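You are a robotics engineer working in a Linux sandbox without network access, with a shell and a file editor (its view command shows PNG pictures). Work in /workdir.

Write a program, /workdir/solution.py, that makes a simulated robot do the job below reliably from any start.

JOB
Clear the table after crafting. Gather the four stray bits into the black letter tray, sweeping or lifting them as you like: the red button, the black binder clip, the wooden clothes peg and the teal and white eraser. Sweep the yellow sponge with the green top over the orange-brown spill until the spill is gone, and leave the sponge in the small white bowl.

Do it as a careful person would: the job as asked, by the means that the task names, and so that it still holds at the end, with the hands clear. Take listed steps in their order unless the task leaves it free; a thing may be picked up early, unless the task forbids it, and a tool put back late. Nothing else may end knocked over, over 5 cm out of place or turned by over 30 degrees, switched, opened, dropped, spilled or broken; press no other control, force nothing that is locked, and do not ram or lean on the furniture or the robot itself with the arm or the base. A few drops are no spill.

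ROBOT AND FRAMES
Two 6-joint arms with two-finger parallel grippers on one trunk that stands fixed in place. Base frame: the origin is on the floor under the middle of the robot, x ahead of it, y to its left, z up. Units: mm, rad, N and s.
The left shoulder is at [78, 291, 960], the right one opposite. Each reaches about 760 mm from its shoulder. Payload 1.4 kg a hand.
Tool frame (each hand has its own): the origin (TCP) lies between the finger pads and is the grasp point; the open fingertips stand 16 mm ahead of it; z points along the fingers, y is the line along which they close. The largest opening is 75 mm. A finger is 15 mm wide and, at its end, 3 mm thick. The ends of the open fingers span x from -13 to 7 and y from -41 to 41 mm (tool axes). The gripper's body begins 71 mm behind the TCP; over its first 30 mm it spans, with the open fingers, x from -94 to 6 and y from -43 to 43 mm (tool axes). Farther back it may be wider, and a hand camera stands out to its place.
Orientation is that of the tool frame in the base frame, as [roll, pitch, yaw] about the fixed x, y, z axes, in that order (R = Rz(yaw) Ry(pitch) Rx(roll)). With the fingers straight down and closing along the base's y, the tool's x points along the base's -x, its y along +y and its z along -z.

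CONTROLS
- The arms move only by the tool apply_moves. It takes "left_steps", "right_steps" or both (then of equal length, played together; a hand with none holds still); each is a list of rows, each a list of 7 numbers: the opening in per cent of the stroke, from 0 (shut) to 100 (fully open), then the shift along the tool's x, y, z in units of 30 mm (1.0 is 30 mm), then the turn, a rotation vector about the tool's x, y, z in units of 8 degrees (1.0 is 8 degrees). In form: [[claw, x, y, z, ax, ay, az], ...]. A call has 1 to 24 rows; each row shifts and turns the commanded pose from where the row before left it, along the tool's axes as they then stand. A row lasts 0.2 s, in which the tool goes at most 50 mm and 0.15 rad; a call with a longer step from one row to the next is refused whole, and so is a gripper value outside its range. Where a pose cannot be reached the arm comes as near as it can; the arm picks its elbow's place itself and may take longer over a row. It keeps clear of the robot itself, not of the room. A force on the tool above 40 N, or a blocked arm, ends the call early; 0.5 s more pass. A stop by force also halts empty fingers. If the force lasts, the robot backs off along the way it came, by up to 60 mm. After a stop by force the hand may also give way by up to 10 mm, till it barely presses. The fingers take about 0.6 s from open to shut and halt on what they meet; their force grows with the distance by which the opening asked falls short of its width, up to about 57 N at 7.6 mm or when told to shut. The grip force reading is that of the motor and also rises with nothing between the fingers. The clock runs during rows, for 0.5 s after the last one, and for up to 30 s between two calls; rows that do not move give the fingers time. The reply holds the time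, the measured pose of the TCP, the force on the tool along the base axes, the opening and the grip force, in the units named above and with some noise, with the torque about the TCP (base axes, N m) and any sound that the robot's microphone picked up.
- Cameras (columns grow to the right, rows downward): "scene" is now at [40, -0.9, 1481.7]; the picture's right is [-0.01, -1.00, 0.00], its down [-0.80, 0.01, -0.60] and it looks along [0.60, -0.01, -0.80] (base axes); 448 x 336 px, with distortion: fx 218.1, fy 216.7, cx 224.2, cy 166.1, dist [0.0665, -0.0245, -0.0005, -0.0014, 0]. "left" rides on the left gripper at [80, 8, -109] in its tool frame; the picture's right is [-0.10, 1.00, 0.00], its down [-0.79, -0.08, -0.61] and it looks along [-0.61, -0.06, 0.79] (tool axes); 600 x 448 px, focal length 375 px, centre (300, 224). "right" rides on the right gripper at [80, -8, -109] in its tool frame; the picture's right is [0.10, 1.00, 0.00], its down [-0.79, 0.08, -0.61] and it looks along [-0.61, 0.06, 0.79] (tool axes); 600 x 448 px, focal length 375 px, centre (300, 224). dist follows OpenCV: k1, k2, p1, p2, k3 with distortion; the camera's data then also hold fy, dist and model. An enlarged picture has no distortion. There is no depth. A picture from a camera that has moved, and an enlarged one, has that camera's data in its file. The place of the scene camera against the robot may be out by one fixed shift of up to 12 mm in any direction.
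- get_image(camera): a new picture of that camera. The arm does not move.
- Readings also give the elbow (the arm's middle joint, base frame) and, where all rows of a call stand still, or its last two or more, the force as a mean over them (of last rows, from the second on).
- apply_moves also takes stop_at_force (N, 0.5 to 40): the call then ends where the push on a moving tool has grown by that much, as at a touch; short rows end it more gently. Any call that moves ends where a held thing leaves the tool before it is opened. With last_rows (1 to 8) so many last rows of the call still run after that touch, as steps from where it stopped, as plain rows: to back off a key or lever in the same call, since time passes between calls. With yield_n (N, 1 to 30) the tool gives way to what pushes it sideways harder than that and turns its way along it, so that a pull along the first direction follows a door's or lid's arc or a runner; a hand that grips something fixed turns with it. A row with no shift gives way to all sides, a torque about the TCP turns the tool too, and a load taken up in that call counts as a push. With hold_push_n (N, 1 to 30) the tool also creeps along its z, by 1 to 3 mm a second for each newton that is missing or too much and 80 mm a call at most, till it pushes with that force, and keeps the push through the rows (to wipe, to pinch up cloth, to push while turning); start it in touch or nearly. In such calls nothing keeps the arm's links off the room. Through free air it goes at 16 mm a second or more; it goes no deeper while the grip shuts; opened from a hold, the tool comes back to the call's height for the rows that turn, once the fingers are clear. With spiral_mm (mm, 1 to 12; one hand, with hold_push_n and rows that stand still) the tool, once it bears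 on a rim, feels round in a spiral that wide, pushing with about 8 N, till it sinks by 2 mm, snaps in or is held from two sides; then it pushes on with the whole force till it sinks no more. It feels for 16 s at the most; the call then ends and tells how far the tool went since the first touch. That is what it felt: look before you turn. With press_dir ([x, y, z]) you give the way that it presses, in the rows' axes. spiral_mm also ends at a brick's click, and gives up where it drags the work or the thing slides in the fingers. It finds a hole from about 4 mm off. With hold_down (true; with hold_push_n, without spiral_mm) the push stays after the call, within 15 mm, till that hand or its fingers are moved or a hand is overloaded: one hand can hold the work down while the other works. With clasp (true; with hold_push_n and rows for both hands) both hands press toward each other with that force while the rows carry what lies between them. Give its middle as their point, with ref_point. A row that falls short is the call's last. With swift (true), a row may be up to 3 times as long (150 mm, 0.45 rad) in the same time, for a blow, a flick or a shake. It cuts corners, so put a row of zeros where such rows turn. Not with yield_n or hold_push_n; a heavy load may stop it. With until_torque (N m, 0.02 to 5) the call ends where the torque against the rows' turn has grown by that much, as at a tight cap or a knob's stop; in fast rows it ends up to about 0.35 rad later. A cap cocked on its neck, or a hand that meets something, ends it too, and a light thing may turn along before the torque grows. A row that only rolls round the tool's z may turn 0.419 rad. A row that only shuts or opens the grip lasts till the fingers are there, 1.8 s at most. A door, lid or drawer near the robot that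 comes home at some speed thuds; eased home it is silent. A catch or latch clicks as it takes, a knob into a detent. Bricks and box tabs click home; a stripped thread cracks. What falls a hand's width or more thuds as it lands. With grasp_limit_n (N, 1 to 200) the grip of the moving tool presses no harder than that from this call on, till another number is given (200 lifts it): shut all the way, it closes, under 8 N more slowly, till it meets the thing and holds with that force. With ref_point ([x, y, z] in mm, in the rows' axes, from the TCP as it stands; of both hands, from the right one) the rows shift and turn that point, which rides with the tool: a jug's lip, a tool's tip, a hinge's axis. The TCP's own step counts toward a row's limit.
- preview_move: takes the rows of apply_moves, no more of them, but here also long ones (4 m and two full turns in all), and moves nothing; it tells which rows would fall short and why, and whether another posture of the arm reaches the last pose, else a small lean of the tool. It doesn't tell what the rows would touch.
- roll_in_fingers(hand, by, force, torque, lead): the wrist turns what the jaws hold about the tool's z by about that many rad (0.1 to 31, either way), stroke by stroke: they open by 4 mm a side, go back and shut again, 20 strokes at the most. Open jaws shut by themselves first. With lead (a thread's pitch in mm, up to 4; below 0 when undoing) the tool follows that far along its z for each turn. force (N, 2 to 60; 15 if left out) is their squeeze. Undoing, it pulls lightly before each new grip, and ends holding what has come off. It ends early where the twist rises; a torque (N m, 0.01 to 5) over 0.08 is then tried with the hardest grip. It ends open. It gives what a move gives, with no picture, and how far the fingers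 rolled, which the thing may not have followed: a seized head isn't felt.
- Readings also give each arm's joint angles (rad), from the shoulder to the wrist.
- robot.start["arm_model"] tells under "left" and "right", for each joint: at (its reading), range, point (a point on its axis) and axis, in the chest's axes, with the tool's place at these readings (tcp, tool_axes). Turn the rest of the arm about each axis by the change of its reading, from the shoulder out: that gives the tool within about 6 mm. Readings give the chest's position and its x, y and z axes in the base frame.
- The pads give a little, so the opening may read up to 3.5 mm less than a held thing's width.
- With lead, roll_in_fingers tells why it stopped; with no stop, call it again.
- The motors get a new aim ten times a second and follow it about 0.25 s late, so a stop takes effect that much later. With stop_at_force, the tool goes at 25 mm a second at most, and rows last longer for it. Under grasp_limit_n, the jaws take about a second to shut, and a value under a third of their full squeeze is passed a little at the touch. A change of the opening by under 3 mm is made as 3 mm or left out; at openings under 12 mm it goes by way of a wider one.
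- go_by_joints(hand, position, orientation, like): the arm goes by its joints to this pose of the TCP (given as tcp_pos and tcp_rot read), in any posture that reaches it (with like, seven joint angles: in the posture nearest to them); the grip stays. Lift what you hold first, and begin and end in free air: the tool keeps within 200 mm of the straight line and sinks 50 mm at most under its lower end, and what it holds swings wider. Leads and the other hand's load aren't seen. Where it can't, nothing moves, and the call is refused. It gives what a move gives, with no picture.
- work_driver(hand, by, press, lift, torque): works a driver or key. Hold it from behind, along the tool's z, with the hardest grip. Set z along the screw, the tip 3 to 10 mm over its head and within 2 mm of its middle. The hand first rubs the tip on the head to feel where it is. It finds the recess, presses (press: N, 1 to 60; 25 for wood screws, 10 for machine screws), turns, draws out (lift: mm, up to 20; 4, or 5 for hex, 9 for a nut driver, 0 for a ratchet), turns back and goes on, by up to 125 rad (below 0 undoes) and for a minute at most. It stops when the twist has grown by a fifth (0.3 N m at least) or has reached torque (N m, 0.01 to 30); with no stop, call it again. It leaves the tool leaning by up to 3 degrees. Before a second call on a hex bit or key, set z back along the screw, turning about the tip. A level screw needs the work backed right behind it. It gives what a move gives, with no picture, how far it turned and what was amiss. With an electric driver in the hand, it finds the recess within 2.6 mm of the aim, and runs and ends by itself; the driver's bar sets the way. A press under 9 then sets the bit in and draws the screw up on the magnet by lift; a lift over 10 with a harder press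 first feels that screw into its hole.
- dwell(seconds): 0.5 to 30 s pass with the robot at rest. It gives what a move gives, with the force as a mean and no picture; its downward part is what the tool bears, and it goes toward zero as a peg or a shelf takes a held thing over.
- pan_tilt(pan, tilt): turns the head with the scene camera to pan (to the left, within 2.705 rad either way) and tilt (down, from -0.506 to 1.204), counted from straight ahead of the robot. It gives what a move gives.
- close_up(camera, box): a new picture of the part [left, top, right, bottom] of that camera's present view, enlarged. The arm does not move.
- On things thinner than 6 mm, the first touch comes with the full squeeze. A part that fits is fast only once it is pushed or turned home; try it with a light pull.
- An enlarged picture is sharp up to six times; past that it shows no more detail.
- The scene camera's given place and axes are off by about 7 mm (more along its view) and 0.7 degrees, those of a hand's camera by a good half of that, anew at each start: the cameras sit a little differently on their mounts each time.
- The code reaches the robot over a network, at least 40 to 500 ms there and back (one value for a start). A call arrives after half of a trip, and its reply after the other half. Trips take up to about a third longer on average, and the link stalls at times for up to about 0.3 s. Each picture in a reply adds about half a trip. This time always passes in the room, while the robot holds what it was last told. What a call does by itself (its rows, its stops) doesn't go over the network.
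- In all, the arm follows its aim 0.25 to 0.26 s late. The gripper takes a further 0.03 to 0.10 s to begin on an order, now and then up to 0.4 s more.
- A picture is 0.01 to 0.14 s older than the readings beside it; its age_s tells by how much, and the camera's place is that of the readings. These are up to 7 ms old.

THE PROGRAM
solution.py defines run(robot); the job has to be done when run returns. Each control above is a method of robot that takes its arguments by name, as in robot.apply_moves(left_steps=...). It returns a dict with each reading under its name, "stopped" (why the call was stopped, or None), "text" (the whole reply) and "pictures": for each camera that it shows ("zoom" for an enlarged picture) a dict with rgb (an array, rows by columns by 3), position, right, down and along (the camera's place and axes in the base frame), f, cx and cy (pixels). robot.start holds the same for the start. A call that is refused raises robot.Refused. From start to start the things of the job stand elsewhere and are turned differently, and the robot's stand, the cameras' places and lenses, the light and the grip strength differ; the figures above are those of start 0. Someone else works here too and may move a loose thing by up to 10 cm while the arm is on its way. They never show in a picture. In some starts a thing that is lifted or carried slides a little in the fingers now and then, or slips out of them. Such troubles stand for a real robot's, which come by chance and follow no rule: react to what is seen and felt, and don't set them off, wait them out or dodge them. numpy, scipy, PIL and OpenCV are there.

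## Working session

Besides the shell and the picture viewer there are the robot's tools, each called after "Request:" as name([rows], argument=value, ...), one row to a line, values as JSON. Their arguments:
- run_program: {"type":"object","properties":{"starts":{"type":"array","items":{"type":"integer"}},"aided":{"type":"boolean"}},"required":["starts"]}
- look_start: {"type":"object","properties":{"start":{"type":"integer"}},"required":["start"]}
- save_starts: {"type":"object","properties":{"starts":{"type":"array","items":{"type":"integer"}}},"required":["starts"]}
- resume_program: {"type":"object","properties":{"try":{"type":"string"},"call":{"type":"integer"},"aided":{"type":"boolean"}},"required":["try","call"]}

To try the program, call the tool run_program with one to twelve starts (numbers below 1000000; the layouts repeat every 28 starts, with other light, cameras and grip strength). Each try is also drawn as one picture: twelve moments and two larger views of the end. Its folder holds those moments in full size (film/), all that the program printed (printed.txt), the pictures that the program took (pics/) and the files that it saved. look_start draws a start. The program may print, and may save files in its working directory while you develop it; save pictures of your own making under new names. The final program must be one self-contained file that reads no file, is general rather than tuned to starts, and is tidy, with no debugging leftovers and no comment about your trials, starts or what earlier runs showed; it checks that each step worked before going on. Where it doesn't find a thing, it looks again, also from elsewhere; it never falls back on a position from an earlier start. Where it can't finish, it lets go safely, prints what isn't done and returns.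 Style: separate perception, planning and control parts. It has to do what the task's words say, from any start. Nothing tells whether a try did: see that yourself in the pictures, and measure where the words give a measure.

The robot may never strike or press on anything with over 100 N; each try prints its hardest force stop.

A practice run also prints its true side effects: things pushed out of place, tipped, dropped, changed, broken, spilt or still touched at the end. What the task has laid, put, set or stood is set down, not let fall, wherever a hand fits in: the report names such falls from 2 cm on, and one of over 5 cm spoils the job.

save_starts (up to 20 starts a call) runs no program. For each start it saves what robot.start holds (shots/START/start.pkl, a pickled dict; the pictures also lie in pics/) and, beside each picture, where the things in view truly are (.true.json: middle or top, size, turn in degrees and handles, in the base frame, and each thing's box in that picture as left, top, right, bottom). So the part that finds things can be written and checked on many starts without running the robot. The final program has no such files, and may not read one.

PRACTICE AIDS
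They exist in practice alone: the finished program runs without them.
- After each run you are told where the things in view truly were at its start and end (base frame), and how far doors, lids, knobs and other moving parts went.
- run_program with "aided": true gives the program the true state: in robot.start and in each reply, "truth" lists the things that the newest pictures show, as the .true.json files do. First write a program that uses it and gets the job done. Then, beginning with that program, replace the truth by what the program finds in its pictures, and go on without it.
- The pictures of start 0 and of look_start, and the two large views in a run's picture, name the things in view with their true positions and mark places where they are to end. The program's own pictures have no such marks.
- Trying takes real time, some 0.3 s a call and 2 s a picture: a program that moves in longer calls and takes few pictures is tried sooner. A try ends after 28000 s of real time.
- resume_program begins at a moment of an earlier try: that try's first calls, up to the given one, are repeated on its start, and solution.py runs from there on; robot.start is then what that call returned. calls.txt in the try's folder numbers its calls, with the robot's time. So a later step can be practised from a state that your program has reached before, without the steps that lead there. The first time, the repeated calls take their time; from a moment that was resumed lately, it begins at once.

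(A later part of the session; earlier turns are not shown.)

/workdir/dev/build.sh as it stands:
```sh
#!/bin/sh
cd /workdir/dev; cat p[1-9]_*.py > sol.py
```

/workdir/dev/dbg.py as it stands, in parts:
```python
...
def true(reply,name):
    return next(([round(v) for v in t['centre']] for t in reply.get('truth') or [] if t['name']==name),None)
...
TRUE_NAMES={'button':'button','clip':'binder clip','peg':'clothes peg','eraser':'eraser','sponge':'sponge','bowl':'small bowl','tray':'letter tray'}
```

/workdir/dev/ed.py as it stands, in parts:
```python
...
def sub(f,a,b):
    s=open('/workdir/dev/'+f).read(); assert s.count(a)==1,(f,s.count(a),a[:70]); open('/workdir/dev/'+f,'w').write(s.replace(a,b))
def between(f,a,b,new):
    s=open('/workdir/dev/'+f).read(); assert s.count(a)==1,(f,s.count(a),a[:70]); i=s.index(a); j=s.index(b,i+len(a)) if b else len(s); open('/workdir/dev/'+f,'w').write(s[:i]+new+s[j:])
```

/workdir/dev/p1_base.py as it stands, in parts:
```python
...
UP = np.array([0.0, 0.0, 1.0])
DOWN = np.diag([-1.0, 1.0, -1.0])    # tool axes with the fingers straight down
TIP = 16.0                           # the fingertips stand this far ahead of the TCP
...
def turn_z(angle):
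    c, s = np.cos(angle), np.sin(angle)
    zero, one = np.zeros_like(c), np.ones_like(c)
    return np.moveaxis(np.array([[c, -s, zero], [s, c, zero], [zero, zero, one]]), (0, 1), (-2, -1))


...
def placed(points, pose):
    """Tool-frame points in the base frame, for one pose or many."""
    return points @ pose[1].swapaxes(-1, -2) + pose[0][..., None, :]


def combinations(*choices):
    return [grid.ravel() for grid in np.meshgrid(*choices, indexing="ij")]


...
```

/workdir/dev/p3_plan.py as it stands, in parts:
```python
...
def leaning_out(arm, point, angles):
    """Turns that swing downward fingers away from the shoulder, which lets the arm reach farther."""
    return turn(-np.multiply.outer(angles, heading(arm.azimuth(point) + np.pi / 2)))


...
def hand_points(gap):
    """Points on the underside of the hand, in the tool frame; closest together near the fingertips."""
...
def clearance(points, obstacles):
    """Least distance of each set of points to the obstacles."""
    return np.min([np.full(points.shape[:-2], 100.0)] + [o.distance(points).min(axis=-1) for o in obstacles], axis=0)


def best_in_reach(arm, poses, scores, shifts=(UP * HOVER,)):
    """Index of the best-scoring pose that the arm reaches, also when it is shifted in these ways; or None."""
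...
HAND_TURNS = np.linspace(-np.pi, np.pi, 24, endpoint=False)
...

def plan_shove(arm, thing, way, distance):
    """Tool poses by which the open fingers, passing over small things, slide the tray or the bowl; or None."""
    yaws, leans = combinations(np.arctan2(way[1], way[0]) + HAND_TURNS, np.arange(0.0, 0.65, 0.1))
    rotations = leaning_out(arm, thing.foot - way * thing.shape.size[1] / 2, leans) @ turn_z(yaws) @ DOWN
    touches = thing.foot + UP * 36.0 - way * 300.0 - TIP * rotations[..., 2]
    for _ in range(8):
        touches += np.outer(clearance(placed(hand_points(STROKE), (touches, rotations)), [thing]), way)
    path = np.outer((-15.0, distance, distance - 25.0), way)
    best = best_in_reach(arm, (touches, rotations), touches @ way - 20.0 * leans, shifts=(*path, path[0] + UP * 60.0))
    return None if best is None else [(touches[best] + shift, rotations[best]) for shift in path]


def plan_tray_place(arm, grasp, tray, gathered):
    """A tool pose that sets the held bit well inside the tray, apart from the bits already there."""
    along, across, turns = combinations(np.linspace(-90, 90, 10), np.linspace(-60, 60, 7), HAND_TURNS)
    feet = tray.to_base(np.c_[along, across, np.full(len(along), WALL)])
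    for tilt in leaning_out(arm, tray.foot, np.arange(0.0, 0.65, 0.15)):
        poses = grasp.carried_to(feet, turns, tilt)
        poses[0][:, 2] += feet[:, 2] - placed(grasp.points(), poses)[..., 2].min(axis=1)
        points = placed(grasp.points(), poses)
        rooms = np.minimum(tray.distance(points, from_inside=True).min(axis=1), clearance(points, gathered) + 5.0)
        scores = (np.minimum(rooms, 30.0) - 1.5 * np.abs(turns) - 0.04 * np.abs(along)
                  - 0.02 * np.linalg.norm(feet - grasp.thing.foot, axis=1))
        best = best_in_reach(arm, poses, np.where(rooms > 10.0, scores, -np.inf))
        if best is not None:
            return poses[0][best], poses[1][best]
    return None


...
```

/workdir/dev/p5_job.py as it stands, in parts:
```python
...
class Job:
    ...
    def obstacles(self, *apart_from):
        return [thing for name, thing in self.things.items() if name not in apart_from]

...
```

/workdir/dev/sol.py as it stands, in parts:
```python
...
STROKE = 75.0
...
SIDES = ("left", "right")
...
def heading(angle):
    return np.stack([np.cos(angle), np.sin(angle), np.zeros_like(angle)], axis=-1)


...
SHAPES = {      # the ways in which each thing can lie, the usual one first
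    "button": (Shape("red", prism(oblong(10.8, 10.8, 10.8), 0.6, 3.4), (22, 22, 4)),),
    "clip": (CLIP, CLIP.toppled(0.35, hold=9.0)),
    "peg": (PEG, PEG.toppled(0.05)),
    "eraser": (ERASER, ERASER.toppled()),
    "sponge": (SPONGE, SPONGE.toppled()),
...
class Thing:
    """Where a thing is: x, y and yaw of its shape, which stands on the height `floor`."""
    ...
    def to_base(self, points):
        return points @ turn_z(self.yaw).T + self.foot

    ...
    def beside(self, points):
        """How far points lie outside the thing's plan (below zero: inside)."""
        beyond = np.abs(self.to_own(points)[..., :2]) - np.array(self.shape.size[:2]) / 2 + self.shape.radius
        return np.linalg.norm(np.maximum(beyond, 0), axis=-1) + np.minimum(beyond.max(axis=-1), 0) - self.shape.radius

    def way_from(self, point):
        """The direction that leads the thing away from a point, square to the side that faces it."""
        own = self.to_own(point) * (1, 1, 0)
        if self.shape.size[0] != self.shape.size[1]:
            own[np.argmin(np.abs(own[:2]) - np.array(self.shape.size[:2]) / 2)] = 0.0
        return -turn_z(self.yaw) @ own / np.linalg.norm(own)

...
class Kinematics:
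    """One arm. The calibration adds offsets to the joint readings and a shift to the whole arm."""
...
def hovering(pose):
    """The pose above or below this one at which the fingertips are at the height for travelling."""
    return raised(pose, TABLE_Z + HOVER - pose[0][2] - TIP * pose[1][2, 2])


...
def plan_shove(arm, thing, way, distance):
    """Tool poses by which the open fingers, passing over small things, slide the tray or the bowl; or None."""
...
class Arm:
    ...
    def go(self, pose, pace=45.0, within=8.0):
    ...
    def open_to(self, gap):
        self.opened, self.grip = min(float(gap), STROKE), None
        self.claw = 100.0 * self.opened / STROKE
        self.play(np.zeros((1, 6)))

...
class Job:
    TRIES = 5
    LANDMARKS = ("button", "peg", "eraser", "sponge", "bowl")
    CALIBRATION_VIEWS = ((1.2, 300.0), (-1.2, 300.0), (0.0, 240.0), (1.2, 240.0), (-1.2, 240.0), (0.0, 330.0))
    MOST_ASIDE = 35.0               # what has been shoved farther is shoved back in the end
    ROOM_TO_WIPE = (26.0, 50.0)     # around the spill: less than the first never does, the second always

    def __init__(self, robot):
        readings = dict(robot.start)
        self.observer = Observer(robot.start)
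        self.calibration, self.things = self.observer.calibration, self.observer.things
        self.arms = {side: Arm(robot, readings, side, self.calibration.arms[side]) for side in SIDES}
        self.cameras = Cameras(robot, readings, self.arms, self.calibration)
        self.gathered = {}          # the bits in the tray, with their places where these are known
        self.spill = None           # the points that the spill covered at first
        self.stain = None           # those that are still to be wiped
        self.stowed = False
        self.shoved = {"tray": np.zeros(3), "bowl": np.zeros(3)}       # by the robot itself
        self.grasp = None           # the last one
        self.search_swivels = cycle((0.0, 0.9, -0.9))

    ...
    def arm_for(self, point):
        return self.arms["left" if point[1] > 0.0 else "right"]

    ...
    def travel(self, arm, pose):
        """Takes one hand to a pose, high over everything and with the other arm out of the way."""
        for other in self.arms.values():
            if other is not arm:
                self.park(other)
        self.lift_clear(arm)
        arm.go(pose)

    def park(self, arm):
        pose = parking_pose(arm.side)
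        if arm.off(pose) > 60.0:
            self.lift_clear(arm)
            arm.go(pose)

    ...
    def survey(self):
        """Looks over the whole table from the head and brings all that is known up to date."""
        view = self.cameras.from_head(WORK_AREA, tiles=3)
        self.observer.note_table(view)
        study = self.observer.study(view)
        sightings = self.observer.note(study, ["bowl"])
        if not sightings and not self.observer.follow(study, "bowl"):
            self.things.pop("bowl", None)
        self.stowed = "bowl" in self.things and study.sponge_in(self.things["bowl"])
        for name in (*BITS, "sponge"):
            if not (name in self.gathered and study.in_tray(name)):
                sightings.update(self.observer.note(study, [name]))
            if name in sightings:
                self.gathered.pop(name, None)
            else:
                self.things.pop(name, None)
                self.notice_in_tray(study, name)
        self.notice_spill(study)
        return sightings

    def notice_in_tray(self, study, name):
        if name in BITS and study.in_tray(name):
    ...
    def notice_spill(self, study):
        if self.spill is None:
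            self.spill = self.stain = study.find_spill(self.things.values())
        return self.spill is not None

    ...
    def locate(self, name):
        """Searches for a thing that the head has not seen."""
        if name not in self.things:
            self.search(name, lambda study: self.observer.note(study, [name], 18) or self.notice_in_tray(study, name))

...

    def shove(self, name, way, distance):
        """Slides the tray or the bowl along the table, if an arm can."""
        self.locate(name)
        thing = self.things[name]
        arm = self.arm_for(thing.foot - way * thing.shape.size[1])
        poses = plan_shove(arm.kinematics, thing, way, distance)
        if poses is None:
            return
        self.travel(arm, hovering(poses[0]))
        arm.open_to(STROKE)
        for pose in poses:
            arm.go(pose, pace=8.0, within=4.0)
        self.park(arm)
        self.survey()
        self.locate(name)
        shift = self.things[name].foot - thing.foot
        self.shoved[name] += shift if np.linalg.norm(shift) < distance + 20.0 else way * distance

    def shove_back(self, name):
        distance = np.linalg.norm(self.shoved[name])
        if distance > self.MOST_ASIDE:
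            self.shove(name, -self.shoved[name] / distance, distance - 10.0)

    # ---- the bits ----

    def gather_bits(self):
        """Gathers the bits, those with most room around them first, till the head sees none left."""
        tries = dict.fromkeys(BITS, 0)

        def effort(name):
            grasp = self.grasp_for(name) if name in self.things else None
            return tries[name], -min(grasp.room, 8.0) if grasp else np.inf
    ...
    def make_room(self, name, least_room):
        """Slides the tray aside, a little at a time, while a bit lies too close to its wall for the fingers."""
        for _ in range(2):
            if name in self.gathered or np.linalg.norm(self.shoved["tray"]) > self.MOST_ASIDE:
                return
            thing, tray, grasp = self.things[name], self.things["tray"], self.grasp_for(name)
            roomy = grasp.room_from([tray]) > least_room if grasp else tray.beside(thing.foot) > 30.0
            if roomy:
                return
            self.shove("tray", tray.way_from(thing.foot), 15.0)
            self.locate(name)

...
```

```bash
cd /workdir/dev; sed -n 1,330p p2_see.py
```

```text
# ======================================================================================
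# Perception
# ======================================================================================

WORK_AREA = ((230.0, 800.0), (-640.0, 600.0))     # the part of the room that is searched
OUTLINE_WAYS = heading(np.arange(24) * np.pi / 12)[:, :2]
FINGERTIP_APEX = (4.8, 1.7)     # its x, and its y beyond the finger's inner face, as the hand camera sees it


def bounds(points, margin):
    return tuple((points[:, k].min() - margin, points[:, k].max() + margin) for k in (0, 1))


def around(thing, margin):
    return bounds(thing.to_base(thing.shape.body), margin)


def camera_pose(picture):
    return np.array(picture["position"]), square_up(np.c_[picture["right"], picture["down"], picture["along"]])


@dataclass(eq=False)
class View:
    """An undistorted picture, with the readings that tell where it was taken from."""
    source: str                    # "scene", "left" or "right"
    rgb: np.ndarray
    missing: np.ndarray            # where it has no picture
    focal: float
    centre: np.ndarray
    read_pose: tuple               # of the camera, as reported
    joints: dict                   # readings of both arms
    gaps: dict

    def rays(self, pixels):
        """Camera-frame rays (z = 1) through these pixel indices."""
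        flat = (np.asarray(pixels, float) + 0.5 - self.centre) / self.focal
        return np.concatenate([flat, np.ones(flat.shape[:-1] + (1,))], axis=-1)

    def pixels(self, in_camera):
        return self.focal * in_camera[..., :2] / np.maximum(in_camera[..., 2:], 10.0) + self.centre - 0.5

    def hull_mask(self, in_camera, grow=0):
        mask = np.zeros(self.rgb.shape[:2], np.uint8)
        if (in_camera[:, 2] > 10).any():
            hull = cv2.convexHull(np.round(self.pixels(in_camera)).astype(np.int32))
            cv2.fillConvexPoly(mask, hull, 1)
            if grow:
                cv2.polylines(mask, [hull], True, 1, 2 * grow)
        return mask > 0


def stitched(pictures):
    """Joins enlargements taken from one camera pose: the picture, its gaps, its focal length and centre."""
    focal = max(picture["f"] for picture in pictures)
    corners = np.array([(np.array(corner) - (p["cx"], p["cy"])) * focal / p["f"]
                        for p in pictures for corner in ((0, 0), p["rgb"].shape[1::-1])])
    centre = -corners.min(axis=0)
    size = tuple(int(side) for side in np.ptp(corners, axis=0))
    total, weight = np.zeros(size[::-1] + (3,), np.float32), np.full(size[::-1], 1e-6, np.float32)
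    for p in pictures:
        scale = focal / p["f"]
        warp = np.c_[scale * np.eye(2), centre - 0.5 + scale * (0.5 - np.array([p["cx"], p["cy"]]))]
        share = np.pad(np.ones(np.array(p["rgb"].shape[:2]) - 2, np.uint8), 1)
        share = cv2.warpAffine(cv2.distanceTransform(share, cv2.DIST_L2, 3) + 1e-3, warp, size)
        total += share[..., None] * cv2.warpAffine(p["rgb"], warp, size, borderMode=cv2.BORDER_REPLICATE)
        weight += share
    return total / weight[..., None], weight < 1e-4, focal, centre


def grown(mask, pixels):
    kernel = cv2.getStructuringElement(cv2.MORPH_ELLIPSE, (2 * pixels + 1,) * 2)
    return cv2.dilate(mask.astype(np.uint8), kernel) > 0


def relative_to_table(rgb, bare):
    """Divides a picture by a smooth fit of the table's own colour, which cancels light and cast."""
    rgb = cv2.GaussianBlur(rgb.astype(np.float32), (0, 0), 0.7) + 1.0
    rows, columns = np.mgrid[0:rgb.shape[0], 0:rgb.shape[1]].astype(np.float32)
    u, v = columns / rgb.shape[1] - 0.5, rows / rgb.shape[0] - 0.5
    terms = np.stack([np.ones_like(u), u, v, u * u, u * v, v * v], axis=-1)
    if bare.sum() < 2000:
        bare = np.ones_like(bare)
    samples, sample_terms = np.log(rgb[bare][::23]), terms[bare][::23]
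    light = samples.mean(axis=1)
    typical = np.median(samples[light > np.percentile(light, 80) - 0.5], axis=0)
    weights = np.zeros((6, 3))
    for _ in range(3):
        off = samples - typical - sample_terms @ weights
        plain = (np.ptp(off, axis=1) < 0.12) & (np.abs(off.mean(axis=1)) < 0.25)
        used = sample_terms[plain]
        weights = np.linalg.solve(used.T @ used + (1 + 0.002 * len(used)) * np.eye(6),
                                  used.T @ (samples[plain] - typical))
    return rgb / np.exp(typical + np.clip(terms @ weights, -0.4, 0.4)).astype(np.float32)


def colour_classes(relative, bit_pixels):
    """Masks by colour. Black is judged against the surroundings of patches up to `bit_pixels` wide.

    Since black borders on shadow, it comes in three depths.
    """
    light = relative.mean(axis=2)
    nearby = cv2.morphologyEx(light, cv2.MORPH_CLOSE, np.ones((bit_pixels, bit_pixels)))
    shade = np.where(np.ptp(relative, axis=2) < 0.13, light / np.minimum(nearby, 0.9), 1.0)
    r, g, b = np.moveaxis(relative / (light[..., None] + 0.05), 2, 0)
    lit = light > 0.22
    return {
        "red": lit & (r - g > 0.4) & (g - b < 0.3 * (r - g)),
        "wood": lit & (r - b > 0.3) & (r - g > 0.05) & (g - b > 0.45 * (r - g)),
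        "teal": lit & ((g + b) / 2 - r > np.where(light > 0.8, 0.15, 0.27)) & (b > g - 0.25),
        "sponge": (light > 0.12) & (g - b > 0.2) & (r - g < 0.42 * (g - b)),
        "white": (light > 1.17) & (np.abs(r - b) < 0.4) & (np.abs(r - g) < 0.2),
        "black": shade < 0.56, "deeper black": shade < 0.44, "deepest black": shade < 0.33,
        "dark": (light < 0.45) & (r - b < 0.9),
        "brown": lit & (r - b > 0.4) & (r - g > 0.36 * (r - b)) & (r - g < 0.75 * (r - b)),
    }


@dataclass(eq=False)
class Sighting:
    """The outline of a thing in one view, as its farthest extent in each of OUTLINE_WAYS."""
    view: View
    thing: Thing
    extents: np.ndarray
    trusted: np.ndarray       # False where something hides that end of the outline
    depth: float
    doubt: float              # about 1 for the worst fit that passes as this thing

    def shift_from(self, other):
        """About how far the outline has moved since another sighting from the same camera pose."""
        shifts = np.abs(self.extents - other.extents)[self.trusted & other.trusted]
        return np.percentile(shifts, 70) * self.depth if len(shifts) else np.inf


def outline_extents(in_camera):
    return (in_camera[..., :2] / in_camera[..., 2:] @ OUTLINE_WAYS.T).max(axis=-2)


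class Study:
    """Finds things in one view, given the camera's pose and what is known to be in the way."""

    def __init__(self, view, camera, table_edge, robot_mask, tray, slack):
        self.view, self.slack = view, slack
        self.position, self.axes = camera
        height, width = view.rgb.shape[:2]
        pixels = np.stack(np.meshgrid(np.arange(width), np.arange(height)), axis=-1)
        self.ground = self.on_plane(pixels, TABLE_Z)
        x, y = self.ground[..., 0], self.ground[..., 1]
        self.table = (x > table_edge) & (x < WORK_AREA[0][1]) & (y > WORK_AREA[1][0]) & (y < WORK_AREA[1][1])
        self.blind = np.pad(np.zeros((height - 2, width - 2), bool), 1, constant_values=True)
        self.blind |= robot_mask | view.missing
        self.tray = self.tray_floor = np.zeros_like(self.blind)
        if tray is not None:
            brim = self.on_plane(pixels, TABLE_Z + tray.shape.size[2])
            self.tray_floor = np.maximum(tray.beside(self.ground), tray.beside(brim)) < -12.0
            corners = self.to_camera(tray.to_base(tray.shape.coloured))
            self.tray = view.hull_mask(corners, grow=int(1 + view.focal * slack / 4))
        self.relative = relative_to_table(view.rgb, self.table & ~self.blind & ~self.tray)
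        self.light = self.relative.mean(axis=2)
        self.bit_pixels = int(50 * view.focal / (self.position[2] - TABLE_Z)) | 1
        self.classes = colour_classes(self.relative, self.bit_pixels)

    def to_camera(self, points):
        return (points - self.position) @ self.axes

    def on_plane(self, pixels, z):
        rays = self.view.rays(pixels) @ self.axes.T
        return self.position + rays * ((z - self.position[2]) / np.minimum(rays[..., 2:], -0.05))

    def sample(self, image, points):
        columns, rows = np.moveaxis(np.round(self.view.pixels(self.to_camera(points))).astype(int), -1, 0)
        return image[np.clip(rows, 0, image.shape[0] - 1), np.clip(columns, 0, image.shape[1] - 1)]

    def patches(self, mask, bridge, least=25):
        """Pixel lists of the connected patches of a mask, with gaps up to `bridge` mm closed."""
        distance = np.linalg.norm(self.ground[mask] - self.position, axis=1) if mask.any() else [300.0]
        reach = max(1, round(bridge / 2 * self.view.focal / np.median(distance)))
        count, labels = cv2.connectedComponents(grown(mask, reach).astype(np.uint8))
        owner = labels[rows, columns]
        return [np.c_[columns, rows][owner == k] for k in np.nonzero(np.bincount(owner, minlength=count) >= least)[0]]

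    def find(self, name, known, floor=TABLE_Z):
        """Sightings of a thing in all patches of its colour, however doubtful; `known` is where it was, or None."""
        colour = SHAPES[name][0].colour
        beyond = {"clip": self.tray | ~self.table, "peg": self.tray | ~self.table, "button": self.tray,
                  "eraser": self.tray, "tray": ~self.table, "bowl": grown(self.classes["sponge"], 2)}
        hidden = self.blind | beyond.get(name, False)
        masks = [mask & ~hidden for label, mask in self.classes.items() if label.endswith(colour)]
        if name == "tray":
            masks = [cv2.morphologyEx(mask.astype(np.uint8), cv2.MORPH_OPEN, np.ones((2, 2))) > 0 for mask in masks]
        hidden = grown(hidden, 2)
        fits = [self.fit(Thing(name, shape, np.zeros(3), floor), patch, hidden, known)
                for mask in masks for patch in self.patches(mask, 3.0) for shape in SHAPES[name]]
        return [fit for fit in fits if fit and (name not in BITS or self.stands_free(fit.thing))]

    def fit(self, thing, patch, hidden, known):
        """Fits a thing's shape to a patch: for every yaw the best position, then the best yaw."""
        shape = thing.shape
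        reach = self.view.rays(patch)[:, :2] @ OUTLINE_WAYS.T
        extents = reach.max(axis=0) + 0.3 / self.view.focal
        at_end = reach > extents - 1.0 / self.view.focal
        trusted = ~(at_end & hidden[patch[:, 1], patch[:, 0], None]).any(axis=0)
        spot = self.on_plane(patch.mean(axis=0), thing.floor + shape.coloured[:, 2].mean())
        depth = self.to_camera(spot)[2]
        span = (extents[:12] + extents[12:]).max() * depth / np.linalg.norm(np.ptp(shape.coloured, axis=0))
        if trusted.sum() < 11 or not 0.4 < span < 1.5 or not self.table[tuple(patch.mean(axis=0).astype(int)[::-1])]:
            return None

        yaws = np.radians(np.arange(0.0, 360.0, 1.5))
        turned = turn_z(yaws).transpose(0, 2, 1)
        corners = shape.corners_seen_from(turned @ (self.position - spot)) @ turned
        feet = np.c_[spot[:2] - corners.mean(axis=1)[:, :2], np.full(len(yaws), thing.floor)]
        near = self.to_camera(spot + np.array([[0, 0, 0], [1, 0, 0], [0, 1, 0]]))
        shifts = OUTLINE_WAYS @ (near[1:, :2] / near[1:, 2:] - near[0, :2] / near[0, 2]).T * depth
        radii = (extents + np.roll(extents, 12)) / 2 * depth
        slopes = np.c_[shifts, radii, np.ones(24)]      # by x, y, scale and a blurred rim
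        priors = np.diag(2 / np.array([50.0, 50.0, self.slack, 0.6 * depth / self.view.focal]) ** 2)
        weights = np.tile(trusted.astype(float), (len(yaws), 1))
        for _ in range(4):
            misses = (extents - outline_extents(self.to_camera(corners + feet[:, None]))) * depth
            normal = np.einsum("yk,ki,kj->yij", weights, slopes, slopes) + priors
            steps = np.linalg.solve(normal, ((weights * misses) @ slopes)[..., None])[..., 0]
            feet[:, :2] += steps[:, :2]
            misses -= steps @ slopes.T
            weights = trusted / (1 + (misses / (0.7 + 0.01 * shape.size[0])) ** 2)
        misfits = np.abs(misses[:, trusted]).mean(axis=1) + 0.15 * np.abs(steps[:, 3])
        doubts = misfits / (0.9 + 0.02 * shape.size[0]) + 0.15 * (shape is not SHAPES[thing.name][0])
        if shape.marks is not None:
            doubts += self.lack_of_marks(shape, shape.marks @ turned + feet[:, None])
        if shape.colour == "black":         # a shadow is never as dark
            doubts += 4.0 * max(np.percentile(self.light[patch[:, 1], patch[:, 0]], 20) - 0.18, 0.0)
        if known is not None and known.sure and known.beside(spot) < 5.0:
            doubts += 0.25 * ((np.cos(yaws - known.yaw) < 0.0) | (shape is not known.shape))
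        best = np.argmin(doubts)
        sure = self.view.source != "scene" and trusted.sum() >= 22
        thing = replace(thing, place=np.r_[feet[best, :2], yaws[best]], sure=sure)
        return Sighting(self.view, thing, extents, trusted, depth, doubts[best])

    def hides(self, thing):
        return self.sample(self.blind | self.tray, thing.to_base(thing.shape.coloured)).mean() > 0.3

    def stands_free(self, thing):
        """Whether bare table shows around a thing, as it does not around a part of something larger."""
        length, width, height = thing.shape.size
        ring = thing.to_base(prism(oblong(length / 2 + 12, width / 2 + 12, width / 2 + 12), 0.0, height))
        colours = self.sample(self.relative, ring)[~self.sample(self.blind | self.tray | ~self.table, ring)]
        light = colours.mean(axis=1)
        return np.sum((np.ptp(colours, axis=1) < 0.13) & (light > 0.55) & (light < 1.25)) > 0.5 * len(light)

    @cached_property
    def contrast(self):
        """Brightness against the surroundings, which is the same in light and in shadow."""
        levels = np.clip(self.light * 200, 0, 255).astype(np.uint8)
        return self.light * 200 / (cv2.medianBlur(levels, min(self.bit_pixels, 151)) + 2.0)

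    @cached_property
    def thin_lines(self):
        smooth = cv2.medianBlur(np.clip(self.light * 128, 0, 255).astype(np.uint8), 11) / 128
        lines = np.minimum(np.abs(self.light - smooth), 0.15) * ~(self.blind | self.classes["black"])
        return cv2.GaussianBlur(cv2.dilate(lines, np.ones((3, 3))), (0, 0), 1.0)

    def lack_of_marks(self, shape, marks):
        """For each trial pose, how little shows of the eraser's white end or of the clip's wires."""
        if shape.sleeve:
            return 0.4 * (1.3 - np.minimum(self.sample(self.contrast, marks), 1.5).mean(axis=1))
        return 5.0 * (0.08 - self.sample(self.thin_lines, marks).mean(axis=1))

    def follow(self, thing):
        """The tray or the bowl near its last place, told by its edges alone, as when much of it is hidden; or None."""
        return self.find_walls(thing) if thing.name == "tray" else self.find_rim(thing)

    def find_rim(self, bowl):
        pitch, reach = 1.5, 75
        steps = pitch * np.arange(-reach - 42, reach + 43)
        grid = bowl.foot + np.stack(np.broadcast_arrays(steps[:, None], steps, bowl.shape.size[2] - 1.0), axis=-1)
        hidden = self.sample(self.blind | grown(self.classes["sponge"], 1), grid)
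        light = np.where(hidden, np.nan, self.sample(np.minimum(self.light, 1.5), grid))

        def around_all(radius, way):
            row, column = np.round(42 + radius * way[:2] / pitch).astype(int)
            return light[row:row + 2 * reach + 1, column:column + 2 * reach + 1]

        votes = 0.0
        for way in heading(np.arange(48) * np.pi / 24):
            rim = np.fmax(around_all(52.5, way), around_all(54.0, way))
            votes += np.nan_to_num(np.clip((rim - around_all(58.0, way)) / 0.2, -1.0, 1.0) * (rim > 0.9)) / 48
        best = np.array(np.unravel_index(np.argmax(votes), votes.shape))
        return replace(bowl, place=bowl.place + np.r_[pitch * (best - reach), 0.0]) if votes.max() > 0.3 else None

    def find_walls(self, tray):
        length, width, height = tray.shape.size
        normals = np.repeat(heading(np.arange(4) * np.pi / 2), 12, axis=0)
        along = np.tile(np.linspace(-0.45, 0.45, 12), 4)[:, None]
        walls = (normals / 2 + np.cross(UP, normals) * along) * (length, width, 0.0)
        brims = np.where((normals[:, 0] < -0.5) & (np.abs(walls[:, 1]) < TRAY_MOUTH / 2), TRAY_LIP, height)
        darkness = cv2.GaussianBlur(np.clip((0.62 - self.light) / 0.25, 0.0, 1.0), (0, 0), 1.0)
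        darkness[self.blind] = np.nan
        for pitch, count, flips in ((7.0, 16, (0.0, np.pi)), (2.5, 4, 0.0), (1.0, 4, 0.0)):
            steps = pitch * np.arange(-count, count + 1)
            moves = np.stack(combinations(steps, steps, np.add.outer(flips, steps[::2] / 250.0).ravel()), axis=1)
            places = tray.place + moves
            turned = turn_z(places[:, 2]).transpose(0, 2, 1)
            points = walls @ turned + (places * (1, 1, 0) + UP * TABLE_Z)[:, None]
            outward = normals @ turned * (1.5 + 0.7 * pitch)
            facing = np.sum((self.position - points) * outward, axis=-1) > 0.0     # these walls show their foot
            points[..., 2] += brims * ~facing
            contrast = self.sample(darkness, points - outward) - self.sample(darkness, points + outward)
            votes = np.mean(np.nan_to_num(contrast) * np.where(facing, 0.5, 1.0), axis=1)
            tray = replace(tray, place=places[np.argmax(votes - 0.0004 * np.linalg.norm(moves * (1, 1, 15), axis=1))])
        return tray if votes.max() > 0.15 else None

    def in_tray(self, name):
        """Whether a patch of a bit's colour, and of about its size, lies on the tray's floor."""
        shape = SHAPES[name][0]
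        mask, bridge = (self.glints(), 16.0) if shape is CLIP else (self.classes[shape.colour], 3.0)
        for patch in self.patches(mask & self.tray_floor & ~self.blind, bridge):
            (_, sides, _) = cv2.minAreaRect(self.on_plane(patch, TABLE_Z)[:, :2].astype(np.float32))
            if 0.4 < max(sides) / shape.size[0] < 1.5 and min(sides) > 0.5 * shape.size[1]:
                return True
        return False

    def glints(self):
        """Colourless spots that stand out from the tray's floor, as the clip's wires do."""
        glints = (self.contrast > 1.4) & self.tray_floor
        _, labels = cv2.connectedComponents(grown(glints, 2).astype(np.uint8))
        coloured = self.classes["red"] | self.classes["wood"] | self.classes["teal"]
        return glints & ~np.isin(labels, labels[coloured | ~self.tray_floor | self.blind])
```

View /workdir/runs/045_start185/film.png

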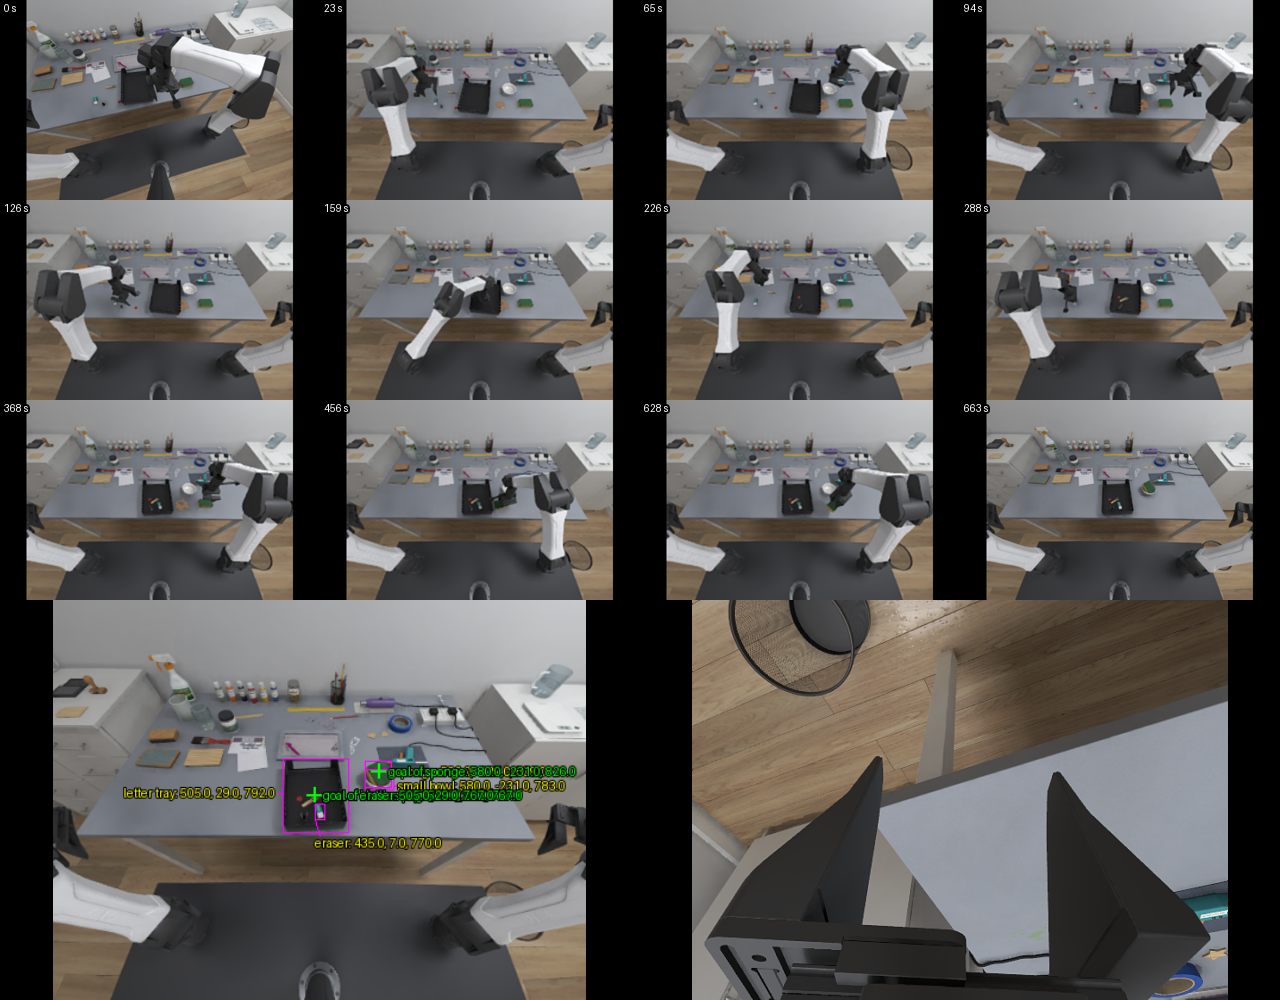

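```bash
cd /workdir/dev; cat > e.py <<'E'
from ed import *
f='p5_job.py'
sub(f,'''    MOST_ASIDE = 35.0               # what has been shoved farther is shoved back in the end
''','''    NUDGE = 20.0                    # what the robot has slid farther than this, it returns in the end
    MOST_ASIDE = 35.0               # to this near its first place
''')
sub(f,'''        self.shoved = {"tray": np.zeros(3), "bowl": np.zeros(3)}       # by the robot itself
''','''        self.shoved = {"tray": 0.0, "bowl": 0.0}        # how far the robot itself has slid them
        self.first_places = {}
''')
sub(f,'''        self.notice_spill(study)
        return sightings
''','''        self.notice_spill(study)
        self.first_places = {name: thing.foot for name, thing in self.things.items()} | self.first_places
        return sightings
''')
between(f,'    def shove(self, name, way, distance):','    # ---- the bits ----','''    def shove(self, name, way, distance):
        """Slides the tray or the bowl along the table, if an arm can."""
        self.locate(name)
        thing = self.things[name]
        arm = self.arm_for(thing.foot - way * thing.shape.size[1])
        poses = plan_shove(arm.kinematics, thing, way, distance)
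        if poses is None:
            return
        self.travel(arm, hovering(poses[0]))
        arm.open_to(STROKE)
        self.shoved[name] += distance
        for pose in poses:
            arm.go(pose, pace=8.0, within=4.0)
        self.park(arm)
        self.survey()
        self.locate(name)

    def shove_back(self, name):
        for _ in range(2 if self.shoved[name] > self.NUDGE else 0):
            self.locate(name)
            back = self.first_places.get(name, self.things[name].foot) - self.things[name].foot
            distance = np.linalg.norm(back)
            if distance > self.MOST_ASIDE:
                self.shove(name, back / distance, distance - 15.0)

''')
sub(f,'''np.linalg.norm(self.shoved["tray"]) > self.MOST_ASIDE''','''self.shoved["tray"] > self.MOST_ASIDE''')
E
cat ed.py; python3 e.py && sh build.sh && grep -n -A32 'def shove(' sol.py
```

```text
"""sub(file, old, new): exact, unique replacement"""
def sub(f,a,b):
    s=open('/workdir/dev/'+f).read(); assert s.count(a)==1,(f,s.count(a),a[:70]); open('/workdir/dev/'+f,'w').write(s.replace(a,b))
def between(f,a,b,new):
    s=open('/workdir/dev/'+f).read(); assert s.count(a)==1,(f,s.count(a),a[:70]); i=s.index(a); j=s.index(b,i+len(a)) if b else len(s); open('/workdir/dev/'+f,'w').write(s[:i]+new+s[j:])
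1708:    def shove(self, name, way, distance):
1709-        """Slides the tray or the bowl along the table, if an arm can."""
1710-        self.locate(name)
1711-        thing = self.things[name]
1712-        arm = self.arm_for(thing.foot - way * thing.shape.size[1])
1713-        poses = plan_shove(arm.kinematics, thing, way, distance)
1714-        if poses is None:
1715-            return
1716-        self.travel(arm, hovering(poses[0]))
1717-        arm.open_to(STROKE)
1718-        self.shoved[name] += distance
1719-        for pose in poses:
1720-            arm.go(pose, pace=8.0, within=4.0)
1721-        self.park(arm)
1722-        self.survey()
1723-        self.locate(name)
1724-
1725-    def shove_back(self, name):
1726-        for _ in range(2 if self.shoved[name] > self.NUDGE else 0):
1727-            self.locate(name)
1728-            back = self.first_places.get(name, self.things[name].foot) - self.things[name].foot
1729-            distance = np.linalg.norm(back)
1730-            if distance > self.MOST_ASIDE:
1731-                self.shove(name, back / distance, distance - 15.0)
1732-
1733-    # ---- the bits ----
1734-
1735-    def gather_bits(self):
1736-        """Gathers the bits, those with most room around them first, till the head sees none left."""
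1737-        tries = dict.fromkeys(BITS, 0)
1738-
1739-        def effort(name):
1740-            grasp = self.grasp_for(name) if name in self.things else None
```

```bash
cd /workdir/dev; cat > e.py <<'E'
from ed import *
between('p3_plan.py','def plan_shove(','def plan_tray_place','''def plan_shove(arm, thing, way, distance, obstacles):
    """Tool poses by which the open fingers, passing over small things, slide the tray or the bowl; or None."""
    yaws, leans, offsets = combinations(np.arctan2(way[1], way[0]) + HAND_TURNS, np.arange(0.0, 0.65, 0.1),
                                        np.linspace(-30.0, 30.0, 5))
    rotations = leaning_out(arm, thing.foot - way * thing.shape.size[1] / 2, leans) @ turn_z(yaws) @ DOWN
    touches = thing.foot + UP * 36.0 - way * 300.0 + np.outer(offsets, np.cross(UP, way)) - TIP * rotations[..., 2]
    for _ in range(8):
        touches += np.outer(clearance(placed(hand_points(STROKE), (touches, rotations)), [thing]), way)
    path = np.outer((-15.0, distance, distance - 25.0), way)
    rooms = clearance(placed(hand_points(STROKE), (touches + path[0], rotations)), obstacles)
    scores = touches @ way - 20.0 * leans - 0.3 * np.abs(offsets) + 2.0 * np.minimum(rooms, 10.0)
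    best = best_in_reach(arm, (touches, rotations), np.where(rooms > 0.0, scores, -np.inf),
                         shifts=(*path, path[0] + UP * 60.0))
    return None if best is None else [(touches[best] + shift, rotations[best]) for shift in path]


''')
sub('p5_job.py','plan_shove(arm.kinematics, thing, way, distance)','plan_shove(arm.kinematics, thing, way, distance, self.obstacles(name))')
E
python3 e.py && sh build.sh; sed -n '/^class Thing/,/^class Kinematics/p' p1_base.py; cat t_rooms.py | head -40
```

```text
class Thing:
    """Where a thing is: x, y and yaw of its shape, which stands on the height `floor`."""
    name: str
    shape: Shape
    place: np.ndarray
    floor: float = TABLE_Z
    sure: bool = False        # a hand's camera has seen its whole outline

    @property
    def foot(self):
        return np.r_[self.place[:2], self.floor]

    @property
    def middle(self):
        return self.foot + UP * self.shape.size[2] / 2

    @property
    def yaw(self):
        return self.place[2]

    def to_base(self, points):
        return points @ turn_z(self.yaw).T + self.foot

    def to_own(self, points):
        return (points - self.foot) @ turn_z(self.yaw)

    def corners_seen_from(self, eye):
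        return self.to_base(self.shape.corners_seen_from(self.to_own(eye)))

    def beside(self, points):
        """How far points lie outside the thing's plan (below zero: inside)."""
        beyond = np.abs(self.to_own(points)[..., :2]) - np.array(self.shape.size[:2]) / 2 + self.shape.radius
        return np.linalg.norm(np.maximum(beyond, 0), axis=-1) + np.minimum(beyond.max(axis=-1), 0) - self.shape.radius

    def way_from(self, point):
        """The direction that leads the thing away from a point, square to the side that faces it."""
        own = self.to_own(point) * (1, 1, 0)
        if self.shape.size[0] != self.shape.size[1]:
            own[np.argmin(np.abs(own[:2]) - np.array(self.shape.size[:2]) / 2)] = 0.0
        return -turn_z(self.yaw) @ own / np.linalg.norm(own)

    def distance(self, points, from_inside=False):
        """Signed distance of points to the thing as a solid, or to its walls from the inside."""
        flat = -self.beside(points) - WALL if from_inside else self.beside(points)
        above = points[..., 2] - self.floor - self.shape.size[2]
        return np.hypot(np.maximum(flat, 0), np.maximum(above, 0)) + np.minimum(np.maximum(flat, above), 0)


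def finger_corners(gap, side):
    """Corners of one finger in the tool frame: a wedge that grows from the tip toward the body."""
    sections = ((0.0, -4.0, 3.0), (66.0, -94.0, 22.0), (87.0, -94.0, 22.0))
    return np.array([(x, side * (gap / 2 + y), TIP - back) for back, heel, thickness in sections
                     for x in (heel, 7.0) for y in (0.0, thickness)])


def tip_corners(gap):
    corners = np.r_[finger_corners(gap, -1), finger_corners(gap, 1)]
    return corners[corners[:, 2] == TIP]


HAND_BODY = prism(oblong(50.0, 62.0, 1.0, -44.0), -140.0, -63.0)
HAND_CAMERA = prism(oblong(45.0, 28.0, 1.0, 55.0), -150.0, -92.0)
TRUNK = np.array([160.0, 470.0, 1030.0])      # the robot's body lies within this x, this y to either side and this z


class Kinematics:
"""room from the tray, lean and tray bumps for each take (replayed logs)"""
from dbg import *
import glob,io,contextlib
for run in [r for a in sys.argv[1:] for r in sorted(glob.glob('../runs/'+a+'*'))]:
    R=Replay(run); out=[]
    def tray(k):
        for e in R.log[k::-1]:
            t=[t for t in e[2].get('truth') or [] if t['name']=='letter tray']
            if t: return np.array(t[0]['centre'])
    old=Job.approach
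    def approach(self,arm,name):
        k=R.k; g=old(self,arm,name)
        if name in BITS:
            rm=g.room_from([self.things['tray']]); a=g.pose[1]
            fz=max(e[2]['left_contact_force'][2] for e in R.log[k:R.k+1] if 'clock' in e[2])
            if rm<13 or fz>5: out.append(f"{name}@{k} room {rm:.1f} open {g.opening:.0f} pitch {np.arcsin(a[2,0]):.2f} roll {np.arcsin(a[2,1]):.2f} Fz {fz:.0f} bump {np.linalg.norm(tray(min(R.k+8,len(R.log)-1))-tray(k)):.0f}")
        return g
    Job.approach=approach; us=Job.use_sponge
    def stop(self): raise EndOfLog()
    Job.use_sponge=stop
    try:
        with contextlib.redirect_stdout(io.StringIO()): Job(R).do()
    except EndOfLog as e: pass
    Job.approach=old; Job.use_sponge=us
    print(run[8:],R.k,' | '.join(out),flush=True)
```

```bash
cd /workdir/dev; cat > t_shove.py <<'E'
from dbg import *
import json,glob,time
def things(s):
    T=json.load(open(glob.glob(f'../shots/{s}/pics/*scene*.true.json')[0]))
    T=T if isinstance(T,list) else T.get('things',T)
    out={}
    for n,tn in TRUE_NAMES.items():
        t=[t for t in T if t['name']==tn]
        if t:
            t=t[0]; c=t.get('centre') or t.get('middle'); y=np.radians(t.get('yaw',t.get('turn',0)) or 0)
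            if n=='tray': y-=np.pi/2
            out[n]=Thing(n,SHAPES[n][0],np.array([c[0],c[1],y]))
    return out
print(open(glob.glob('../shots/0/pics/*scene*.true.json')[0]).read()[:600]) if glob.glob('../shots/0/pics/*scene*.true.json') else print(glob.glob('../shots/0/*'),glob.glob('../shots/0/*/*'))
E
python3 t_shove.py; sed -n 1,30p t_tight.py
```

```text
{"time_s": 0.0, "things": [{"name": "button", "centre": [384.0, 273.0, 762.0], "size": [22.0, 21.0, 4.0], "yaw": -130.0, "tilt": 0, "foot_top_z": [760.0, 764.0], "box": [141, 206, 147, 212]}, {"name": "letter tray", "centre": [490.0, 0.0, 792.0], "size": [220.0, 300.0, 65.0], "yaw": -90.0, "tilt": 0, "foot_top_z": [760.0, 825.0], "box": [188, 142, 256, 219]}, {"name": "binder clip", "centre": [481.0, 316.0, 772.0], "size": [35.0, 13.0, 25.0], "yaw": -79.0, "tilt": 0, "foot_top_z": [760.0, 785.0]}, {"name": "clothes peg", "centre": [576.0, 182.0, 765.0], "size": [72.0, 8.0, 10.0], "yaw": 148.0,
from dbg import *
import json,os
for n in map(int,sys.argv[1:]):
    T={}
    for m in (n,n+28):
        if not os.path.exists(f'../shots/{m}/start.pkl'): continue
        start=pickle.load(open(f'../shots/{m}/start.pkl','rb'))
        for c in ('scene','left','right'):
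            for t in json.load(open(f'../shots/{m}/pics/000_{c}.true.json'))['things']:
                for k,v in TRUE_NAMES.items():
                    if t['name']==v: T[k]=Thing(k,SHAPES[k][0],np.r_[t['centre'][:2],np.radians(t.get('yaw',0)+(90 if k=='tray' else 0))])
    A=Kinematics(start,'left'); out=[]; tr=T['tray']; edge=tr.foot[0]-150
    for b in BITS:
        if b in T and tr.beside(T[b].foot)<50:
            g=plan_grasp(A,T[b],[tr],edge,None,tray_goals(A,tr))
            out.append(f"{b} d{tr.beside(T[b].foot):.0f} "+('NO' if g is None else f"room {g.room:.1f} p{np.arcsin(g.pose[1][2,0]):.2f} r{np.arcsin(g.pose[1][2,1]):.2f}"))
    if out: print(n,' | '.join(out),flush=True)
```

```bash
cd /workdir/dev; cat > t_shove.py <<'E'
"""offline: the colleague moves the tray or the bowl anywhere; where would the robot's shoves leave it?"""
from dbg import *
import json,os,time
rng=np.random.default_rng(1); stats={}
for n in range(28):
    T={}
    for m in (n,n+28):
        if not os.path.exists(f'../shots/{m}/start.pkl'): continue
        start=pickle.load(open(f'../shots/{m}/start.pkl','rb'))
        for c in ('scene','left','right'):
            for t in json.load(open(f'../shots/{m}/pics/000_{c}.true.json'))['things']:
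                for k,v in TRUE_NAMES.items():
                    if t['name']==v: T[k]=Thing(k,SHAPES[k][0],np.r_[t['centre'][:2],np.radians(t.get('yaw',0)+(90 if k=='tray' else 0))])
    if not all(k in T for k in('tray','bowl')): continue
    A={s:Kinematics(start,s) for s in SIDES}
    a=np.linspace(0,6.28,20); spill=T['tray'].foot+(-35,-190,0)+35*heading(a)
    for name in ('tray','bowl'):
      for rep in range(12):
        d=rng.uniform(50,100)*heading(rng.uniform(-np.pi,np.pi))
        if name=='tray' and d[0]<-15: continue
        t=replace(T[name],place=T[name].place+d); home=T[name].foot
        others=[T[k] for k in ('tray','bowl','sponge') if k in T and k!=name]
        if min(o.beside(t.to_base(t.shape.body)).min() for o in others)<5 or min(t.beside(o.to_base(o.shape.body)).min() for o in others)<5: continue
        tot=0; log=[]
        def shove(t,way,dist,obs):
            arm=A['left' if (t.foot-way*t.shape.size[1])[1]>0 else 'right']
            p=plan_shove(arm,t,way,dist,obs)
            log.append(f"{np.degrees(np.arctan2(way[1],way[0])):.0f}deg {dist:.0f} "+('NO' if p is None else 'ok'))
            return (t,0) if p is None else (replace(t,place=t.place+way*dist),dist)
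        room=t.beside(spill).min()
        if room>26: continue
        t,tot=shove(t,t.way_from(spill.mean(axis=0)),50-room,others)
        hit=min(o.beside(t.to_base(t.shape.body)).min() for o in others)
        back=home-t.foot; dist=np.linalg.norm(back)
        if tot>20 and dist>35: t,_=shove(t,back/dist,dist-15,[o for o in others if o.name!='sponge'])
        end=np.linalg.norm(home-t.foot); ok=tot>0 and end<45
        stats.setdefault(name,[]).append(ok)
        if not ok or hit<0: print(n,name,d[:2].round(),log,'end',round(end),'gap to others',round(hit),flush=True)
print({k:(sum(v),len(v)) for k,v in stats.items()})
E
time python3 t_shove.py
```

```text
0 tray [ 58. -30.] ['90deg 35 ok', '-175deg 43 NO'] end 58 gap to others 222
0 tray [ 77. -49.] ['90deg 54 ok', '-176deg 62 NO'] end 77 gap to others 222
0 tray [ 47. -32.] ['90deg 37 ok', '-174deg 32 NO'] end 47 gap to others 222
2 tray [ 75. -35.] ['95deg 50 ok', '-168deg 57 NO'] end 72 gap to others 238
2 tray [ 60. -33.] ['95deg 47 ok', '-166deg 43 NO'] end 58 gap to others 244
2 tray [ 80. -23.] ['95deg 38 ok', '-169deg 63 NO'] end 78 gap to others 235
3 tray [ 80. -57.] ['90deg 62 ok', '-177deg 65 NO'] end 80 gap to others 265
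3 tray [ 46. -37.] ['90deg 42 ok', '-174deg 32 NO'] end 47 gap to others 251
4 tray [ 59. -51.] ['88deg 52 ok', '-179deg 46 NO'] end 61 gap to others 254
6 tray [ 95. -26.] ['95deg 43 ok', '-170deg 78 NO'] end 93 gap to others 228
10 tray [ 83. -46.] ['90deg 51 ok', '-177deg 68 NO'] end 83 gap to others 148
12 tray [ 57. -69.] ['90deg 74 ok', '-175deg 42 NO'] end 57 gap to others 198
12 tray [ 52. -57.] ['90deg 62 ok', '-175deg 37 NO'] end 52 gap to others 196
12 tray [ 77. -63.] ['90deg 68 ok', '-176deg 62 NO'] end 77 gap to others 202
12 tray [ 47. -78.] ['90deg 83 ok', '-174deg 33 NO'] end 48 gap to others 193
12 tray [ 50. -45.] ['90deg 50 ok', '-174deg 36 NO'] end 51 gap to others 195
13 tray [ 72. -26.] ['102deg 57 ok', '-154deg 52 NO'] end 67 gap to others 154
13 tray [61. -1.] ['102deg 30 ok', '-153deg 46 NO'] end 61 gap to others 158
13 bowl [-35.  74.] ['16deg 28 ok', '-85deg 67 NO'] end 82 gap to others 4
15 tray [ 72. -59.] ['97deg 78 ok', '-164deg 50 NO'] end 65 gap to others 160
16 tray [ 38. -54.] ['80deg 48 ok', '172deg 31 NO'] end 46 gap to others 195
17 bowl [ 3. 64.] ['-8deg 36 ok', '-124deg 56 NO'] end 71 gap to others 34
17 bowl [-60.  71.] ['-13deg 98 ok', '-126deg 46 NO'] end 61 gap to others 44
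17 bowl [-68.  -7.] ['-71deg 48 ok', '45deg 59 ok'] end 15 gap to others -10
17 bowl [-69. -21.] ['-74deg 35 ok', '43deg 66 ok'] end 15 gap to others -14
19 tray [ 65. -15.] ['97deg 34 ok', '-163deg 48 NO'] end 63 gap to others 249
20 tray [ 55. -68.] ['90deg 73 ok', '-175deg 40 NO'] end 55 gap to others 245
20 tray [ 76. -28.] ['90deg 33 ok', '-176deg 61 NO'] end 76 gap to others 250
21 tray [ 51. -35.] ['85deg 33 ok', '177deg 39 NO'] end 54 gap to others 170
21 bowl [-72.  16.] ['-83deg 44 ok', '22deg 57 ok'] end 15 gap to others -9
21 bowl [-87.  27.] ['-92deg 55 ok', '18deg 79 ok'] end 15 gap to others -19
22 tray [ 69. -36.] ['94deg 49 ok', '-169deg 52 NO'] end 67 gap to others 162
22 bowl [-34.  77.] ['8deg 54 ok', '-103deg 71 NO'] end 86 gap to others 14
24 tray [ 70. -24.] ['90deg 29 ok', '-176deg 56 NO'] end 71 gap to others 132
24 bowl [-75.  56.] ['15deg 95 ok', '-102deg 68 NO'] end 83 gap to others -11
26 tray [ 45. -82.] ['90deg 87 ok', '-174deg 30 NO'] end 45 gap to others 273
26 tray [ 47. -43.] ['90deg 47 ok', '-174deg 32 NO'] end 47 gap to others 273
27 tray [ 86. -19.] ['94deg 33 ok', '-171deg 70 NO'] end 85 gap to others 164
27 tray [ 65. -32.] ['94deg 44 ok', '-169deg 48 NO'] end 63 gap to others 175
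{'tray': (np.int64(49), 79), 'bowl': (np.int64(24), 29)}
real	1m8.099s
user	1m2.958s
sys	0m5.101s
```

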